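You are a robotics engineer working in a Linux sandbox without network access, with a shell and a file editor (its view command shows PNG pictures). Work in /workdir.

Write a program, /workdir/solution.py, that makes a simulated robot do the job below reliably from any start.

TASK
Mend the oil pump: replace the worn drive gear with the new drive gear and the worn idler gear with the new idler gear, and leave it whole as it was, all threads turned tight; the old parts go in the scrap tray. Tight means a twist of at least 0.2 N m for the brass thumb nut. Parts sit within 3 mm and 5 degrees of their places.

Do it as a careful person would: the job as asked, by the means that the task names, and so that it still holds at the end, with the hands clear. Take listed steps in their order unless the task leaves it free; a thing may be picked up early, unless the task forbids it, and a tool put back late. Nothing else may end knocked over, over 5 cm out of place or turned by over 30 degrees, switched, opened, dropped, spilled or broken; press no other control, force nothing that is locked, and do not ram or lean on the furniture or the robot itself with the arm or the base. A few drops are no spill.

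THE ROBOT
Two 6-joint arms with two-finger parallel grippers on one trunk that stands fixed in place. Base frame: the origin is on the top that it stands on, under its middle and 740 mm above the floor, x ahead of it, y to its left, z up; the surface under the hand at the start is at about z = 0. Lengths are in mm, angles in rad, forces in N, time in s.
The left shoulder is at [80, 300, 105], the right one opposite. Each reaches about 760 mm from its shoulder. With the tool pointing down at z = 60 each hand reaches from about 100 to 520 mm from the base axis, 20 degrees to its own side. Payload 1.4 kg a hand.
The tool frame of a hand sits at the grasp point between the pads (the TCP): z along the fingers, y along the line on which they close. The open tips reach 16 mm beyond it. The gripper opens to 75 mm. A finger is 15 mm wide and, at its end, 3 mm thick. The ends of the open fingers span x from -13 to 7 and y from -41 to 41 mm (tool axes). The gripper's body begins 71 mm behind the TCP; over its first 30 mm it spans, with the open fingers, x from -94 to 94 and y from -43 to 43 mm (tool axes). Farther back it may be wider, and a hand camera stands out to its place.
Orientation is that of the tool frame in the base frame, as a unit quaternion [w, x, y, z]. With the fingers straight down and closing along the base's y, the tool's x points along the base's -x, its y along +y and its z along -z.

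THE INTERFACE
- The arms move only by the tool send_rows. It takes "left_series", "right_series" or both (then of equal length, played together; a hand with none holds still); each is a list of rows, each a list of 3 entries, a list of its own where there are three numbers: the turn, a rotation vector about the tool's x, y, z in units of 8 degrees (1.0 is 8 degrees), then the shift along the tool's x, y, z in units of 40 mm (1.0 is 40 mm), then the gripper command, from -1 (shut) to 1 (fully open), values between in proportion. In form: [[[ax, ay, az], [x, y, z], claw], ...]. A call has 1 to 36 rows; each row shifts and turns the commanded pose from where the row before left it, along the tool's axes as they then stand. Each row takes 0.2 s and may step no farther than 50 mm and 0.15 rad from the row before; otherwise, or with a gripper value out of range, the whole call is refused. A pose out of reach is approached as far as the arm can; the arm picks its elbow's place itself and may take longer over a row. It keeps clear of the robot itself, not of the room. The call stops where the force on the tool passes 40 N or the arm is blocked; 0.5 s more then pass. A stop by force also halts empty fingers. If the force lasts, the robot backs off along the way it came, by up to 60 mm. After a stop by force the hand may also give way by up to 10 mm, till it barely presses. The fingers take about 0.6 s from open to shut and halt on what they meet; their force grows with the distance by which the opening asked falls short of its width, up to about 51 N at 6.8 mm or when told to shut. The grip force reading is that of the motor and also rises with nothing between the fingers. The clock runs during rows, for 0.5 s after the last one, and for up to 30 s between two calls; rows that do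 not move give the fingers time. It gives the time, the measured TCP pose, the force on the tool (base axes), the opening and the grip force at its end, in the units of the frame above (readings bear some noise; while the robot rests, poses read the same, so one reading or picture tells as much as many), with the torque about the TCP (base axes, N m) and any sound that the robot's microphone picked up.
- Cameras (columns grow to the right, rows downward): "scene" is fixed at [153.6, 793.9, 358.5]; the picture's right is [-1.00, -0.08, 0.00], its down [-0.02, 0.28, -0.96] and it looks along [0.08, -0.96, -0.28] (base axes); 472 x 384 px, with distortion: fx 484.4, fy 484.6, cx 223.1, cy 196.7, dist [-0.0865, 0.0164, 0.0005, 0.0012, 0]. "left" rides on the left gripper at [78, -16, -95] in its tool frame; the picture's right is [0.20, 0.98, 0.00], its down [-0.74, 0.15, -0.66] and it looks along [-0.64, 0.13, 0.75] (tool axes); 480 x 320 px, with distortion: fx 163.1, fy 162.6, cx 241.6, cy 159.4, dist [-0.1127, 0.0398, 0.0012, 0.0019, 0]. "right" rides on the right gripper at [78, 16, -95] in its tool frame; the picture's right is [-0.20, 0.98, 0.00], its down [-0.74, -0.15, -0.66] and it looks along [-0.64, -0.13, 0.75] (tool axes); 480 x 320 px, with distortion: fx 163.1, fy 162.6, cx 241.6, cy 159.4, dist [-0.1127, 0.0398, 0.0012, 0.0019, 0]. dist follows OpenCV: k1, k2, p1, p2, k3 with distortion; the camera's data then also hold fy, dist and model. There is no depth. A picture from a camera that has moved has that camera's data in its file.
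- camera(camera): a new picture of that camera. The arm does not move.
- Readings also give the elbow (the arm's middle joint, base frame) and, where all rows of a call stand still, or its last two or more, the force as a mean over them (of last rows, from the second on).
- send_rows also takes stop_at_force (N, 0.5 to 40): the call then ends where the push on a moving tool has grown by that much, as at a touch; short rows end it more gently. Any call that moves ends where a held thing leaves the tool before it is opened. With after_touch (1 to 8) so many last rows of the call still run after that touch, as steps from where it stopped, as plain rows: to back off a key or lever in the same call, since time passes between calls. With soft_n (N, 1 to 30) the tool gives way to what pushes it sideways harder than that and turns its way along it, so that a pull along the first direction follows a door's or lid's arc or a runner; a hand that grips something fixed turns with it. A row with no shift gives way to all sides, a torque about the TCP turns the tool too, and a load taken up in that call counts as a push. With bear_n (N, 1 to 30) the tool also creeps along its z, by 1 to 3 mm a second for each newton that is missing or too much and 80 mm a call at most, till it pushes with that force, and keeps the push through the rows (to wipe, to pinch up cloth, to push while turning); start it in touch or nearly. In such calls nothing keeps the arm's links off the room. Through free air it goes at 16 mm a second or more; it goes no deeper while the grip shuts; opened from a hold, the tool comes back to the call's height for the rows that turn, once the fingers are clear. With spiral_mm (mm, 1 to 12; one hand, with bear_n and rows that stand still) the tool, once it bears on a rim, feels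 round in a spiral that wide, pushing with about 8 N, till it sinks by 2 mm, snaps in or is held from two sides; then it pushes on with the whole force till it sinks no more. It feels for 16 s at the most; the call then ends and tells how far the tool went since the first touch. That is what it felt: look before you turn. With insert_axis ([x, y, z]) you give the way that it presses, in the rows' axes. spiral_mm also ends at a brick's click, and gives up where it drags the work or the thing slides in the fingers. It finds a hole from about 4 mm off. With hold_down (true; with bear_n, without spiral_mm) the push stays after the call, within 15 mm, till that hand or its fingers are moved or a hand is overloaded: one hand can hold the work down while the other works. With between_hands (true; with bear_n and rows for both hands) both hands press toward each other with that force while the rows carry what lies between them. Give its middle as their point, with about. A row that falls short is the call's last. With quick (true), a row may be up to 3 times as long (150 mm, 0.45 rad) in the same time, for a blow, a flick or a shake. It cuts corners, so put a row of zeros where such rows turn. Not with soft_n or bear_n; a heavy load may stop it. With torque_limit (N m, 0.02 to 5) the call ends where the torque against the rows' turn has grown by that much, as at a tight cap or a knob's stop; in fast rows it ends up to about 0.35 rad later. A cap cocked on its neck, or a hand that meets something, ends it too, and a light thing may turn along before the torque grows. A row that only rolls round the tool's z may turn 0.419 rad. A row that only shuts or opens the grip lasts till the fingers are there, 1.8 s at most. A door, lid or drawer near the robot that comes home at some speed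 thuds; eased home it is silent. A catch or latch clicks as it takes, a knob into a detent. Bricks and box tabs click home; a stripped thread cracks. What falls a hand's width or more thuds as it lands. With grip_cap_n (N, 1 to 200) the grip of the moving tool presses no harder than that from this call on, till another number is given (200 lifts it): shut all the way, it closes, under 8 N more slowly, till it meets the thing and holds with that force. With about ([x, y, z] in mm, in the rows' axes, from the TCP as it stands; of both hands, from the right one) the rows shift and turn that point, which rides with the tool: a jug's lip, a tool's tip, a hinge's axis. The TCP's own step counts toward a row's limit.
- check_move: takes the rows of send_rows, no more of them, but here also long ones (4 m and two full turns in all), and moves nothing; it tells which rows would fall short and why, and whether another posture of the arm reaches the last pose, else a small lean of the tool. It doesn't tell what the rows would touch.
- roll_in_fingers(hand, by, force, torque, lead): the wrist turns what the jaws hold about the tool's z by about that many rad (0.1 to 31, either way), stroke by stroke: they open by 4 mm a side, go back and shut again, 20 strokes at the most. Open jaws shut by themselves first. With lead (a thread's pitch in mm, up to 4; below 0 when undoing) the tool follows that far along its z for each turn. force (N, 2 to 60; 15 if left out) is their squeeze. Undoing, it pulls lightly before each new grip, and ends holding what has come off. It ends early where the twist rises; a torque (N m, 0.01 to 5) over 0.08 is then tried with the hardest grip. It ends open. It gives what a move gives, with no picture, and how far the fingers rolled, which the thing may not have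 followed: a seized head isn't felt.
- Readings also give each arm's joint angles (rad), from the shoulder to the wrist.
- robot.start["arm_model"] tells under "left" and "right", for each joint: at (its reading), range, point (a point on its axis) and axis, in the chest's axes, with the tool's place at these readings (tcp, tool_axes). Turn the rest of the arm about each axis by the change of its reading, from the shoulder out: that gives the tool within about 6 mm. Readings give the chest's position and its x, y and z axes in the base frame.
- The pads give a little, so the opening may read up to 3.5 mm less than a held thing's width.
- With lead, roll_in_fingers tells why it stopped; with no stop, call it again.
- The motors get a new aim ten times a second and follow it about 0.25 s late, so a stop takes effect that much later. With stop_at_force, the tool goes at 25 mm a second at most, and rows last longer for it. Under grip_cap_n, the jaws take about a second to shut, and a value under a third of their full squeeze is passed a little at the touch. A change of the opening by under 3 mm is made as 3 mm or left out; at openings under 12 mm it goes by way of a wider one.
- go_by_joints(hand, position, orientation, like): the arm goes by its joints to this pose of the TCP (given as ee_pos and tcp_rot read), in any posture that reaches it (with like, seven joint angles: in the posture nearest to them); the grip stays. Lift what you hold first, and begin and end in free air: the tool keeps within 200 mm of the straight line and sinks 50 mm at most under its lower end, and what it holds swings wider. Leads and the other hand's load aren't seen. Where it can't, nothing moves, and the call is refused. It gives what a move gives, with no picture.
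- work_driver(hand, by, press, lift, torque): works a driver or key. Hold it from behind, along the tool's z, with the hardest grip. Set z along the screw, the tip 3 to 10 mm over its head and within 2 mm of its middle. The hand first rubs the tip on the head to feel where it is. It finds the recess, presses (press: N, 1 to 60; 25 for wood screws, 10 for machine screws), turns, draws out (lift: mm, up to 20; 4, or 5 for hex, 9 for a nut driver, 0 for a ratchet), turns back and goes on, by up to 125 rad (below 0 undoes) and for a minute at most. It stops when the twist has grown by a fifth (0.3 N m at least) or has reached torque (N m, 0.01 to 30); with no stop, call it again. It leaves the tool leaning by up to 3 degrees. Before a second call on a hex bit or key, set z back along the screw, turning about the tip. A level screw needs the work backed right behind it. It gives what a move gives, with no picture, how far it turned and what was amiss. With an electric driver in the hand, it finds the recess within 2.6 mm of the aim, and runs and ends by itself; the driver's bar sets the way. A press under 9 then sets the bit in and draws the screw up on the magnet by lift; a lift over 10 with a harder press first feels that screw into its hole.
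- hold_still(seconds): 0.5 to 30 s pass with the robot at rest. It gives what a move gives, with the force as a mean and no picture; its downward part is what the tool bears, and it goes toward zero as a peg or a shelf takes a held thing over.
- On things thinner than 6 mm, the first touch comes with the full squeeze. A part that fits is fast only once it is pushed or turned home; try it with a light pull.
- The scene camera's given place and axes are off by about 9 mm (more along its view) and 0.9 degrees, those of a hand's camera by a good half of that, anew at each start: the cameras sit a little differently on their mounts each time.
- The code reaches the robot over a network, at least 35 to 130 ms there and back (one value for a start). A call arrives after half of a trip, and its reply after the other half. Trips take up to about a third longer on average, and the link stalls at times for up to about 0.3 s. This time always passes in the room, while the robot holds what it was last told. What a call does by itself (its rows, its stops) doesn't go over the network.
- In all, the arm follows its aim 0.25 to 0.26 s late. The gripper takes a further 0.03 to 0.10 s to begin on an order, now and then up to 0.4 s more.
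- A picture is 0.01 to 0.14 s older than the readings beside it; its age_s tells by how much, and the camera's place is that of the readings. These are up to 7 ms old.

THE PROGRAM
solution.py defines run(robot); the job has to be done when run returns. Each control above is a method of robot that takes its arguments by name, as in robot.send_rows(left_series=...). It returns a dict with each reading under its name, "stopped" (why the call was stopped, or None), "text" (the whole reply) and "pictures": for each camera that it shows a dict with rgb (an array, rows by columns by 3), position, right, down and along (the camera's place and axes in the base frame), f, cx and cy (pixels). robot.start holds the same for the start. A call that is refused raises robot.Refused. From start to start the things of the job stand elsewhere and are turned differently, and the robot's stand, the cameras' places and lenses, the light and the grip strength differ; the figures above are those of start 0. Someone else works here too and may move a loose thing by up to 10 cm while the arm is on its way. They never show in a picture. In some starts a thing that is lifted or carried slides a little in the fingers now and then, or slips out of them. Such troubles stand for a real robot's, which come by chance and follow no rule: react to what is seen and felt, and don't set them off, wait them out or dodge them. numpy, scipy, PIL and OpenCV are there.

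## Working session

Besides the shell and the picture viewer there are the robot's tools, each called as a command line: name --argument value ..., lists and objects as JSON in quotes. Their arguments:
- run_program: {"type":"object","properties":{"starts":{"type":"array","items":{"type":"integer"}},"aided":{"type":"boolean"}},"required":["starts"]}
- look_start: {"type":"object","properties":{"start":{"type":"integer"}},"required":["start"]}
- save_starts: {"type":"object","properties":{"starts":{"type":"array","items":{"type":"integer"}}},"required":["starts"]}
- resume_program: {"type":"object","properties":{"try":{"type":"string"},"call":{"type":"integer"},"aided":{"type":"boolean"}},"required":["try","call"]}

Start 0 reads:
time_s: 0.0
left_ee_pos: [400.6, 291.7, 115.4]
left_tcp_rot: [0.004, -0.003, 1.0, -0.01]
left_force: [-0.1, -0.1, -0.1]
left_torque: [0.0, -0.01, 0.01]
left_width: 75.0
left_grip_force: 0.0
left_joint angles: [0.012, 0.435, 0.0, 1.332, 1.368, 1.55, 0.017]
left_elbow: [191.1, 297.9, 344.9]
right_ee_pos: [401.0, -293.0, 122.2]
right_tcp_rot: [-0.001, 0.004, 1.0, 0.01]
right_force: [0.1, -0.5, -0.4]
right_torque: [-0.02, 0.01, 0.0]
right_width: 75.0
right_grip_force: 0.0
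right_joint angles: [0.009, 0.447, 0.0, 1.288, 1.408, 1.552, 0.017]
right_elbow: [194.0, -299.0, 343.0]
chest position: [-0.3, 0.1, 104.9]
chest axes: [[1.0, 0.0, 0.0], [0.0, 1.0, 0.0], [0.0, 0.0, 1.0]]
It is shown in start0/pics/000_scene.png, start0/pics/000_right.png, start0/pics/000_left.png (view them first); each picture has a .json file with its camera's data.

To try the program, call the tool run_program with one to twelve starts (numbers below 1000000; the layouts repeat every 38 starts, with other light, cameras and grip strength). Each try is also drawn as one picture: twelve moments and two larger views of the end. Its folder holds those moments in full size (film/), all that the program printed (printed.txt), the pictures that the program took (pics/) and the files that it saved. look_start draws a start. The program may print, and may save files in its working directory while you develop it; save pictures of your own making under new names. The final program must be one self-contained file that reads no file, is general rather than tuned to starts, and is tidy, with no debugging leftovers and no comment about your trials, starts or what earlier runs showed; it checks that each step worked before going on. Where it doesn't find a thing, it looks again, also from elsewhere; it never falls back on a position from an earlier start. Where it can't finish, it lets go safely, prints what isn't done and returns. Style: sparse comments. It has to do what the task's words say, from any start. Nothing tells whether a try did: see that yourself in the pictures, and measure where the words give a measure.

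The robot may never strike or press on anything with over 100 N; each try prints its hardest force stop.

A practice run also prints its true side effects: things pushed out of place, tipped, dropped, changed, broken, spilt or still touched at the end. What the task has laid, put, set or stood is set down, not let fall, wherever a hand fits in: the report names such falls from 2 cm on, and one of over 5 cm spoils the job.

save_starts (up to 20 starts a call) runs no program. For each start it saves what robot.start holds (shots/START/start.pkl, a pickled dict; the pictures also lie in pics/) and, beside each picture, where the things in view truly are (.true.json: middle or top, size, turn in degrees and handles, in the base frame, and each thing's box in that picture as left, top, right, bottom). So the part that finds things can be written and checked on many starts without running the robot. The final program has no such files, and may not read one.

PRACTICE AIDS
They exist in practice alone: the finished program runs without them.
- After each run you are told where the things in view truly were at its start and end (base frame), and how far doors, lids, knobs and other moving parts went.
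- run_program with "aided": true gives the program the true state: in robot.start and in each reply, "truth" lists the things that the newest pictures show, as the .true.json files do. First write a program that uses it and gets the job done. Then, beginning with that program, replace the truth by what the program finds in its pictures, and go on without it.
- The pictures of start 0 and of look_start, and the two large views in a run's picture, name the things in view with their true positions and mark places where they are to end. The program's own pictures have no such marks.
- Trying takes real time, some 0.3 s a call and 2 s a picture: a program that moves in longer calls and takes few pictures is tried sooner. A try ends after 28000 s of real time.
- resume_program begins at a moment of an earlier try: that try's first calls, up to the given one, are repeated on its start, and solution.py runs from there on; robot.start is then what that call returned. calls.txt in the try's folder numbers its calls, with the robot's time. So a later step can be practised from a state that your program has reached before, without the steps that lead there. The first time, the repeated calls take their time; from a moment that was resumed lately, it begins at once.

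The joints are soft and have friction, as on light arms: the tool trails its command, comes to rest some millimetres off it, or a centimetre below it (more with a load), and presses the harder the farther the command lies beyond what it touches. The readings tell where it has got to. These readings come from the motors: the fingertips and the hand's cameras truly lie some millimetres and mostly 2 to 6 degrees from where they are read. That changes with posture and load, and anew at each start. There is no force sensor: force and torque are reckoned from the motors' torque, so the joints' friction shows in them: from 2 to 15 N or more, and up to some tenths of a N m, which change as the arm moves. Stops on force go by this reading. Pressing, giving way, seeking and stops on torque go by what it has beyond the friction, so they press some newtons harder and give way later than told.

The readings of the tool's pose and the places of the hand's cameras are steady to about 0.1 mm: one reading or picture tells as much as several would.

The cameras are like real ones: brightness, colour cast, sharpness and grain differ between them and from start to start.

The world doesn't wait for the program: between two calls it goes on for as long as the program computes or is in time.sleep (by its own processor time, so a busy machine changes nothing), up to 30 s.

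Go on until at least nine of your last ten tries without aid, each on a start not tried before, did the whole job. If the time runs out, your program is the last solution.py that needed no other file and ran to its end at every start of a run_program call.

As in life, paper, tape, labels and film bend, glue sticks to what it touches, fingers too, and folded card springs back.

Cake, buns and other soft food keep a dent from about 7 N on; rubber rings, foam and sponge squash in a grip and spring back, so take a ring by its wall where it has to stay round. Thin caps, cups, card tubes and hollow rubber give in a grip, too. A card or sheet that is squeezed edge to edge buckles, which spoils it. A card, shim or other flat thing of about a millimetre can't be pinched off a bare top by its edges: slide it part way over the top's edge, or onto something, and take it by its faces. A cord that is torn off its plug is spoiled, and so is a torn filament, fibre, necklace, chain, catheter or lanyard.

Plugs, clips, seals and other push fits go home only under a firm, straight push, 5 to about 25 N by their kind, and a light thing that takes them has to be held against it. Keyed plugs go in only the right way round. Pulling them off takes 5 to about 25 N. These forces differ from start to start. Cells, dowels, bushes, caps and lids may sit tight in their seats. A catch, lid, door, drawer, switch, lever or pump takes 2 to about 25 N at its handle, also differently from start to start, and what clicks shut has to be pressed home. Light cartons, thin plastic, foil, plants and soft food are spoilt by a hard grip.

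```bash
cd /workdir; ls -laR . | head -60; cat start0/pics/*.json; nproc; free -g; python3 -c "import numpy, scipy, cv2, PIL; print(numpy.__version__, scipy.__version__, cv2.__version__, PIL.__version__)"
```

```text
.:
total 16
drwxr-xr-x  4 agent agent 4096 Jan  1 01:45 .
drwxr-xr-x 22 root  root  4096 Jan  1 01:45 ..
drwxr-xr-x  2 agent agent 4096 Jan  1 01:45 pics
drwxr-xr-x  3 agent agent 4096 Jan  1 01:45 start0

./pics:
total 8
drwxr-xr-x 2 agent agent 4096 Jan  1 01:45 .
drwxr-xr-x 4 agent agent 4096 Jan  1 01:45 ..

./start0:
total 12
drwxr-xr-x 3 agent agent 4096 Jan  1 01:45 .
drwxr-xr-x 4 agent agent 4096 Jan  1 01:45 ..
drwxr-xr-x 2 agent agent 4096 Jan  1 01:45 pics

./start0/pics:
total 652
drwxr-xr-x 2 agent agent   4096 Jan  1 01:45 .
drwxr-xr-x 3 agent agent   4096 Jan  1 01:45 ..
-rw-r--r-- 1 agent agent    273 Jan  1  1970 000_left.json
-rw-r--r-- 1 agent agent 209788 Jan  1  1970 000_left.png
-rw-r--r-- 1 agent agent    274 Jan  1  1970 000_right.json
-rw-r--r-- 1 agent agent 187328 Jan  1  1970 000_right.png
-rw-r--r-- 1 agent agent    274 Jan  1  1970 000_scene.json
-rw-r--r-- 1 agent agent 243857 Jan  1  1970 000_scene.png
{"position": [322.5, 277.0, 211.0], "right": [-0.2074, 0.978, -0.0237], "down": [0.7331, 0.1714, 0.6582], "along": [0.6477, 0.1192, -0.7525], "f": 163.1, "cx": 241.6, "cy": 159.4, "fy": 162.6, "dist": [-0.1127, 0.0398, 0.0012, 0.0019, 0], "model": "radial", "age_s": 0.035}{"position": [323.3, -278.3, 218.0], "right": [0.2121, 0.9771, 0.0168], "down": [0.7376, -0.1714, 0.6532], "along": [0.641, -0.1262, -0.7571], "f": 163.1, "cx": 241.6, "cy": 159.4, "fy": 162.6, "dist": [-0.1127, 0.0398, 0.0012, 0.0019, 0], "model": "radial", "age_s": 0.028}{"position": [153.6, 793.9, 358.5], "right": [-0.9968, -0.0805, 0.0], "down": [-0.0223,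 0.2763, -0.9608], "along": [0.0774, -0.9577, -0.2772], "f": 484.4, "cx": 223.1, "cy": 196.7, "fy": 484.6, "dist": [-0.0865, 0.0164, 0.0005, 0.0012, 0], "model": "radial", "age_s": 0.093}2
               total        used        free      shared  buff/cache   available
Mem:               3           0           3           0           0           3
Swap:              0           0           0
2.3.5 1.16.1 4.12.0 12.3.0
```

View /workdir/start0/pics/000_scene.png

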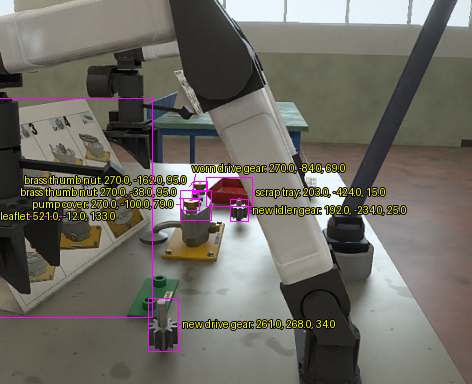

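View /workdir/start0/pics/000_right.png

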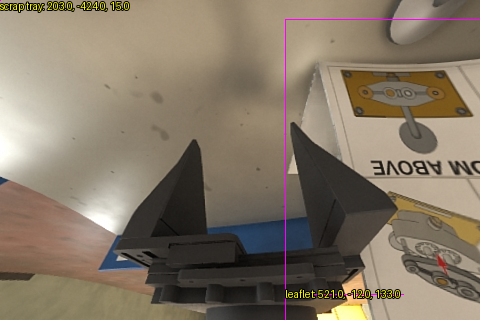

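View /workdir/start0/pics/000_left.png

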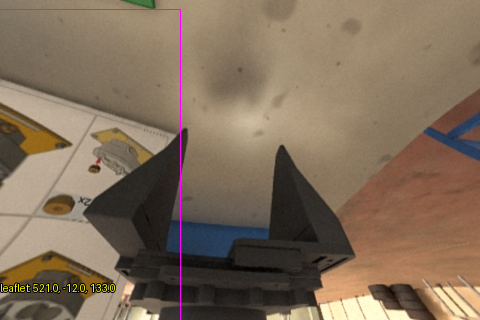

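save_starts --starts '[0,1,2,3,4,5,6,7,8,9,10,11,12,13,14,15,16,17,18,19]'

```text
shots/0: start.pkl, pics/000_scene.true.json, pics/000_right.true.json, pics/000_left.true.json
shots/1: start.pkl, pics/000_scene.true.json, pics/000_right.true.json, pics/000_left.true.json
shots/2: start.pkl, pics/000_scene.true.json, pics/000_right.true.json, pics/000_left.true.json
shots/3: start.pkl, pics/000_scene.true.json, pics/000_right.true.json, pics/000_left.true.json
shots/4: start.pkl, pics/000_scene.true.json, pics/000_right.true.json, pics/000_left.true.json
shots/5: start.pkl, pics/000_scene.true.json, pics/000_right.true.json, pics/000_left.true.json
shots/6: start.pkl, pics/000_scene.true.json, pics/000_right.true.json, pics/000_left.true.json
shots/7: start.pkl, pics/000_scene.true.json, pics/000_right.true.json, pics/000_left.true.json
shots/8: start.pkl, pics/000_scene.true.json, pics/000_right.true.json, pics/000_left.true.json
shots/9: start.pkl, pics/000_scene.true.json, pics/000_right.true.json, pics/000_left.true.json
shots/10: start.pkl, pics/000_scene.true.json, pics/000_right.true.json, pics/000_left.true.json
shots/11: start.pkl, pics/000_scene.true.json, pics/000_right.true.json, pics/000_left.true.json
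shots/12: start.pkl, pics/000_scene.true.json, pics/000_right.true.json, pics/000_left.true.json
shots/13: start.pkl, pics/000_scene.true.json, pics/000_right.true.json, pics/000_left.true.json
shots/14: start.pkl, pics/000_scene.true.json, pics/000_right.true.json, pics/000_left.true.json
shots/15: start.pkl, pics/000_scene.true.json, pics/000_right.true.json, pics/000_left.true.json
shots/16: start.pkl, pics/000_scene.true.json, pics/000_right.true.json, pics/000_left.true.json
shots/17: start.pkl, pics/000_scene.true.json, pics/000_right.true.json, pics/000_left.true.json
shots/18: start.pkl, pics/000_scene.true.json, pics/000_right.true.json, pics/000_left.true.json
shots/19: start.pkl, pics/000_scene.true.json, pics/000_right.true.json, pics/000_left.true.json
```

look_start --start 1

```text
time_s: 0.0
left_ee_pos: [399.9, 292.5, 115.6]
left_tcp_rot: [0.003, -0.002, 1.0, -0.01]
left_force: [-0.3, 0.0, 0.0]
left_torque: [0.03, -0.01, -0.02]
left_width: 74.9
left_grip_force: 0.0
left_joint angles: [0.012, 0.433, 0.0, 1.332, 1.372, 1.552, 0.016]
left_elbow: [190.9, 298.0, 345.2]
right_ee_pos: [400.8, -291.6, 123.0]
right_tcp_rot: [-0.002, 0.004, 1.0, 0.012]
right_force: [-1.0, -0.3, -0.3]
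right_torque: [-0.02, 0.0, -0.03]
right_width: 74.9
right_grip_force: 0.1
right_joint angles: [0.01, 0.445, 0.0, 1.286, 1.412, 1.548, 0.019]
right_elbow: [194.0, -298.0, 343.1]
chest position: [0.2, 0.0, 104.9]
chest axes: [[1.0, 0.0, 0.0], [0.0, 1.0, 0.0], [0.0, 0.0, 1.0]]
pictures: runs/002_start1/pics/000_scene.png, runs/002_start1/pics/000_right.png, runs/002_start1/pics/000_left.png
```

save_starts --starts '[20,21,22,23,24,25,26,27,28,29,30,31,32,33,34,35,36,37]'

```text
shots/20: start.pkl, pics/000_scene.true.json, pics/000_right.true.json, pics/000_left.true.json
shots/21: start.pkl, pics/000_scene.true.json, pics/000_right.true.json, pics/000_left.true.json
shots/22: start.pkl, pics/000_scene.true.json, pics/000_right.true.json, pics/000_left.true.json
shots/23: start.pkl, pics/000_scene.true.json, pics/000_right.true.json, pics/000_left.true.json
shots/24: start.pkl, pics/000_scene.true.json, pics/000_right.true.json, pics/000_left.true.json
shots/25: start.pkl, pics/000_scene.true.json, pics/000_right.true.json, pics/000_left.true.json
shots/26: start.pkl, pics/000_scene.true.json, pics/000_right.true.json, pics/000_left.true.json
shots/27: start.pkl, pics/000_scene.true.json, pics/000_right.true.json, pics/000_left.true.json
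shots/28: start.pkl, pics/000_scene.true.json, pics/000_right.true.json, pics/000_left.true.json
shots/29: start.pkl, pics/000_scene.true.json, pics/000_right.true.json, pics/000_left.true.json
shots/30: start.pkl, pics/000_scene.true.json, pics/000_right.true.json, pics/000_left.true.json
shots/31: start.pkl, pics/000_scene.true.json, pics/000_right.true.json, pics/000_left.true.json
shots/32: start.pkl, pics/000_scene.true.json, pics/000_right.true.json, pics/000_left.true.json
shots/33: start.pkl, pics/000_scene.true.json, pics/000_right.true.json, pics/000_left.true.json
shots/34: start.pkl, pics/000_scene.true.json, pics/000_right.true.json, pics/000_left.true.json
shots/35: start.pkl, pics/000_scene.true.json, pics/000_right.true.json, pics/000_left.true.json
shots/36: start.pkl, pics/000_scene.true.json, pics/000_right.true.json, pics/000_left.true.json
shots/37: start.pkl, pics/000_scene.true.json, pics/000_right.true.json, pics/000_left.true.json
```

```bash
cd /workdir; ls shots/0 shots/0/pics; for c in scene right left; do python3 -m json.tool --compact shots/0/pics/000_$c.true.json; done; python3 -c "
import pickle
d=pickle.load(open('shots/0/start.pkl','rb'))
for k,v in d.items():
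    if k!='pictures': print(k,repr(v))
print({k:list(v.keys()) for k,v in d['pictures'].items()})
"
```

```text
shots/0:
pics
start.pkl

shots/0/pics:
000_left.json
000_left.png
000_left.true.json
000_right.json
000_right.png
000_right.true.json
000_scene.json
000_scene.png
000_scene.true.json
{"time_s":0.0,"things":[{"name":"new drive gear","centre":[261.0,268.0,34.0],"size":[38.0,36.0,68.0],"yaw":-5.0,"tilt":0,"foot_top_z":[0.0,68.0],"box":[148,298,178,351]},{"name":"new idler gear","centre":[192.0,-234.0,25.0],"size":[38.0,36.0,49.0],"yaw":-59.0,"tilt":0,"foot_top_z":[0.0,49.0],"box":[230,199,248,221]},{"name":"pump cover","centre":[270.0,-100.0,79.0],"size":[146.0,54.0,18.0],"yaw":-90.0,"tilt":0,"foot_top_z":[69.0,88.0],"box":[180,190,211,220]},{"name":"brass thumb nut","centre":[270.0,-38.0,95.0],"size":[27.0,27.0,16.0],"yaw":-90.0,"tilt":0,"foot_top_z":[87.0,103.0],"box":[183,198,199,210]},{"name":"brass thumb nut","centre":[270.0,-162.0,95.0],"size":[27.0,27.0,16.0],"yaw":-90.0,"tilt":0,"foot_top_z":[87.0,103.0],"box":[193,181,207,191]},{"name":"worn drive gear","centre":[270.0,-84.0,69.0],"size":[38.0,36.0,68.0],"yaw":-90.0,"tilt":0,"foot_top_z":[35.0,103.0],"box":[192,192,198,199]},{"name":"scrap tray","centre":[203.0,-424.0,15.0],"size":[150.0,130.0,30.0],"yaw":-101.0,"tilt":0,"foot_top_z":[0.0,30.0],"box":[206,177,252,206]},{"name":"leaflet","centre":[521.0,-12.0,133.0],"size":[420.0,193.0,265.0],"yaw":-102.0,"tilt":0,"foot_top_z":[0.0,265.0],"box":[-28,98,152,317]}]}
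{"time_s":0.0,"things":[{"name":"new drive gear","centre":[261.0,268.0,34.0],"size":[38.0,36.0,68.0],"yaw":-5.0,"tilt":0,"foot_top_z":[0.0,68.0]},{"name":"new idler gear","centre":[192.0,-234.0,25.0],"size":[38.0,36.0,49.0],"yaw":-59.0,"tilt":0,"foot_top_z":[0.0,49.0]},{"name":"pump cover","centre":[270.0,-100.0,79.0],"size":[146.0,54.0,18.0],"yaw":-90.0,"tilt":0,"foot_top_z":[69.0,88.0]},{"name":"brass thumb nut","centre":[270.0,-38.0,95.0],"size":[27.0,27.0,16.0],"yaw":-90.0,"tilt":0,"foot_top_z":[87.0,103.0]},{"name":"brass thumb nut","centre":[270.0,-162.0,95.0],"size":[27.0,27.0,16.0],"yaw":-90.0,"tilt":0,"foot_top_z":[87.0,103.0]},{"name":"worn drive gear","centre":[270.0,-84.0,69.0],"size":[38.0,36.0,68.0],"yaw":-90.0,"tilt":0,"foot_top_z":[35.0,103.0]},{"name":"scrap tray","centre":[203.0,-424.0,15.0],"size":[150.0,130.0,30.0],"yaw":-101.0,"tilt":0,"foot_top_z":[0.0,30.0],"box":[-367,-245,141,-10]},{"name":"leaflet","centre":[521.0,-12.0,133.0],"size":[420.0,193.0,265.0],"yaw":-102.0,"tilt":0,"foot_top_z":[0.0,265.0],"box":[285,19,862,571]}]}
{"time_s":0.0,"things":[{"name":"new drive gear","centre":[261.0,268.0,34.0],"size":[38.0,36.0,68.0],"yaw":-5.0,"tilt":0,"foot_top_z":[0.0,68.0]},{"name":"new idler gear","centre":[192.0,-234.0,25.0],"size":[38.0,36.0,49.0],"yaw":-59.0,"tilt":0,"foot_top_z":[0.0,49.0]},{"name":"pump cover","centre":[270.0,-100.0,79.0],"size":[146.0,54.0,18.0],"yaw":-90.0,"tilt":0,"foot_top_z":[69.0,88.0]},{"name":"brass thumb nut","centre":[270.0,-38.0,95.0],"size":[27.0,27.0,16.0],"yaw":-90.0,"tilt":0,"foot_top_z":[87.0,103.0]},{"name":"brass thumb nut","centre":[270.0,-162.0,95.0],"size":[27.0,27.0,16.0],"yaw":-90.0,"tilt":0,"foot_top_z":[87.0,103.0]},{"name":"worn drive gear","centre":[270.0,-84.0,69.0],"size":[38.0,36.0,68.0],"yaw":-90.0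,"tilt":0,"foot_top_z":[35.0,103.0]},{"name":"scrap tray","centre":[203.0,-424.0,15.0],"size":[150.0,130.0,30.0],"yaw":-101.0,"tilt":0,"foot_top_z":[0.0,30.0]},{"name":"leaflet","centre":[521.0,-12.0,133.0],"size":[420.0,193.0,265.0],"yaw":-102.0,"tilt":0,"foot_top_z":[0.0,265.0],"box":[-369,9,180,568]}]}
stopped None
text 'time_s: 0.0\nleft_ee_pos: [400.6, 291.7, 115.4]\nleft_tcp_rot: [0.004, -0.003, 1.0, -0.01]\nleft_force: [-0.1, -0.1, -0.1]\nleft_torque: [0.0, -0.01, 0.01]\nleft_width: 75.0\nleft_grip_force: 0.0\nleft_joint angles: [0.012, 0.435, 0.0, 1.332, 1.368, 1.55, 0.017]\nleft_elbow: [191.1, 297.9, 344.9]\nright_ee_pos: [401.0, -293.0, 122.2]\nright_tcp_rot: [-0.001, 0.004, 1.0, 0.01]\nright_force: [0.1, -0.5, -0.4]\nright_torque: [-0.02, 0.01, 0.0]\nright_width: 75.0\nright_grip_force: 0.0\nright_joint angles: [0.009, 0.447, 0.0, 1.288, 1.408, 1.552, 0.017]\nright_elbow: [194.0, -299.0, 343.0]\nchest position: [-0.3, 0.1, 104.9]\nchest axes: [[1.0, 0.0, 0.0], [0.0, 1.0, 0.0], [0.0, 0.0, 1.0]]'
time_s 0.0
left_ee_pos [400.6, 291.7, 115.4]
left_tcp_rot [0.004, -0.003, 1.0, -0.01]
left_force [-0.1, -0.1, -0.1]
left_torque [0.0, -0.01, 0.01]
left_width 75.0
left_grip_force 0.0
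left_joint angles [0.012, 0.435, 0.0, 1.332, 1.368, 1.55, 0.017]
left_elbow [191.1, 297.9, 344.9]
right_ee_pos [401.0, -293.0, 122.2]
right_tcp_rot [-0.001, 0.004, 1.0, 0.01]
right_force [0.1, -0.5, -0.4]
right_torque [-0.02, 0.01, 0.0]
right_width 75.0
right_grip_force 0.0
right_joint angles [0.009, 0.447, 0.0, 1.288, 1.408, 1.552, 0.017]
right_elbow [194.0, -299.0, 343.0]
chest position [-0.3, 0.1, 104.9]
chest axes [[1.0, 0.0, 0.0], [0.0, 1.0, 0.0], [0.0, 0.0, 1.0]]
arm_model {'left': {'at': [0.01152, 0.43424, 0.00017, 1.33204, 1.36869, 1.5495, 0.01693], 'range': [[-2.58309, 3.01942], [-1.53589, 2.05949], [0.0, 0.0], [0.03491, 3.05433], [-1.53589, 1.53589], [0.03491, 3.10669], [-2.05949, 2.05949]], 'point': [[60.0, 300.0, -40.9], [80.0, 299.7, 0.0], [80.0, 299.7, 0.0], [191.1, 298.5, 239.5], [443.0, 295.5, 250.8], [483.0, 295.1, 177.1], [443.7, 294.8, 141.5]], 'axis': [[0.0, 0.0, -1.0], [0.0116, 0.9999, 0.0], [0.0, 0.0, 0.0], [0.0116, 0.9999, 0.0], [0.0116, 0.9999, 0.0], [0.9999, -0.0116, 0.0067], [-0.0064, 0.0214, 0.9998]], 'slides': [False, False, False, False, False, False, False], 'tcp': [400.6, 291.8, 10.3], 'tool_axes': [[-1.0, -0.0054, -0.0063], [-0.0052, 0.9998, -0.0214], [0.0064, -0.0214, -0.9998]]}, 'right': {'at': [0.0089, 0.44611, 0.0, 1.2884, 1.40848, 1.5523, 0.0178], 'range': [[-2.58309, 3.01942], [-1.53589, 2.05949], [0.0, 0.0], [0.03491, 3.05433], [-1.53589, 1.53589], [0.03491, 3.10669], [-2.05949, 2.05949]], 'point': [[60.0, -300.0, -40.9], [80.0, -299.8, 0.0], [80.0, -299.8, 0.0], [193.9, -298.8, 238.2], [445.4, -296.5, 257.5], [484.8, -296.2, 183.4], [445.2, -295.9, 148.2]], 'axis': [[0.0, 0.0, 1.0], [-0.0089, 1.0, 0.0], [0.0, 0.0, 0.0], [-0.0089, 1.0, 0.0], [-0.0089, 1.0, 0.0], [-1.0, -0.0089, 0.0014], [-0.0016, 0.0185, -0.9998]], 'slides': [False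, False, False, False, False, False, False], 'tcp': [401.0, -293.1, 17.3], 'tool_axes': [[-1.0, 0.0089, 0.0018], [0.0089, 0.9998, 0.0185], [-0.0016, 0.0185, -0.9998]]}}
{'scene': ['position', 'right', 'down', 'along', 'f', 'cx', 'cy', 'fy', 'dist', 'model', 'age_s', 'rgb'], 'right': ['position', 'right', 'down', 'along', 'f', 'cx', 'cy', 'fy', 'dist', 'model', 'age_s', 'rgb'], 'left': ['position', 'right', 'down', 'along', 'f', 'cx', 'cy', 'fy', 'dist', 'model', 'age_s', 'rgb']}
```

```bash
cd /workdir; mkdir -p tools view; cat > tools/layouts.py <<'E'
import json,pickle,numpy as np
for s in range(38):
    T={}
    for c in ['scene','left','right']:
        for t in json.load(open(f'shots/{s}/pics/000_{c}.true.json'))['things']:
            T.setdefault(t['name'],set()).add((tuple(t['centre']),t['yaw'],tuple(t['size'])))
    print(s)
    for k,v in T.items():
        print('    ',k,sorted(v))
E
python3 tools/layouts.py | head -150
python3 - <<'E'
import pickle,numpy as np,cv2
for g in range(4):
    ims=[]
    for s in range(g*12,min(38,g*12+12)):
        d=pickle.load(open(f'shots/{s}/start.pkl','rb'))
        im=d['pictures']['scene']['rgb'].copy()
        im=cv2.resize(im,(472,384))
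        cv2.putText(im,str(s),(5,25),0,0.8,(255,255,0),2)
        ims.append(im)
    while len(ims)<12: ims.append(ims[0]*0)
    M=np.vstack([np.hstack(ims[i*4:i*4+4]) for i in range(3)])
    cv2.imwrite(f'view/scene{g}.png',M[...,::-1])
E
```

```text
0
     new drive gear [((261.0, 268.0, 34.0), -5.0, (38.0, 36.0, 68.0))]
     new idler gear [((192.0, -234.0, 25.0), -59.0, (38.0, 36.0, 49.0))]
     pump cover [((270.0, -100.0, 79.0), -90.0, (146.0, 54.0, 18.0))]
     brass thumb nut [((270.0, -162.0, 95.0), -90.0, (27.0, 27.0, 16.0)), ((270.0, -38.0, 95.0), -90.0, (27.0, 27.0, 16.0))]
     worn drive gear [((270.0, -84.0, 69.0), -90.0, (38.0, 36.0, 68.0))]
     scrap tray [((203.0, -424.0, 15.0), -101.0, (150.0, 130.0, 30.0))]
     leaflet [((521.0, -12.0, 133.0), -102.0, (420.0, 193.0, 265.0))]Traceback (most recent call last):
  File "/workdir/tools/layouts.py", line 6, in <module>
    T.setdefault(t['name'],set()).add((tuple(t['centre']),t['yaw'],tuple(t['size'])))
                                             ~^^^^^^^^^^
KeyError: 'centre'
```

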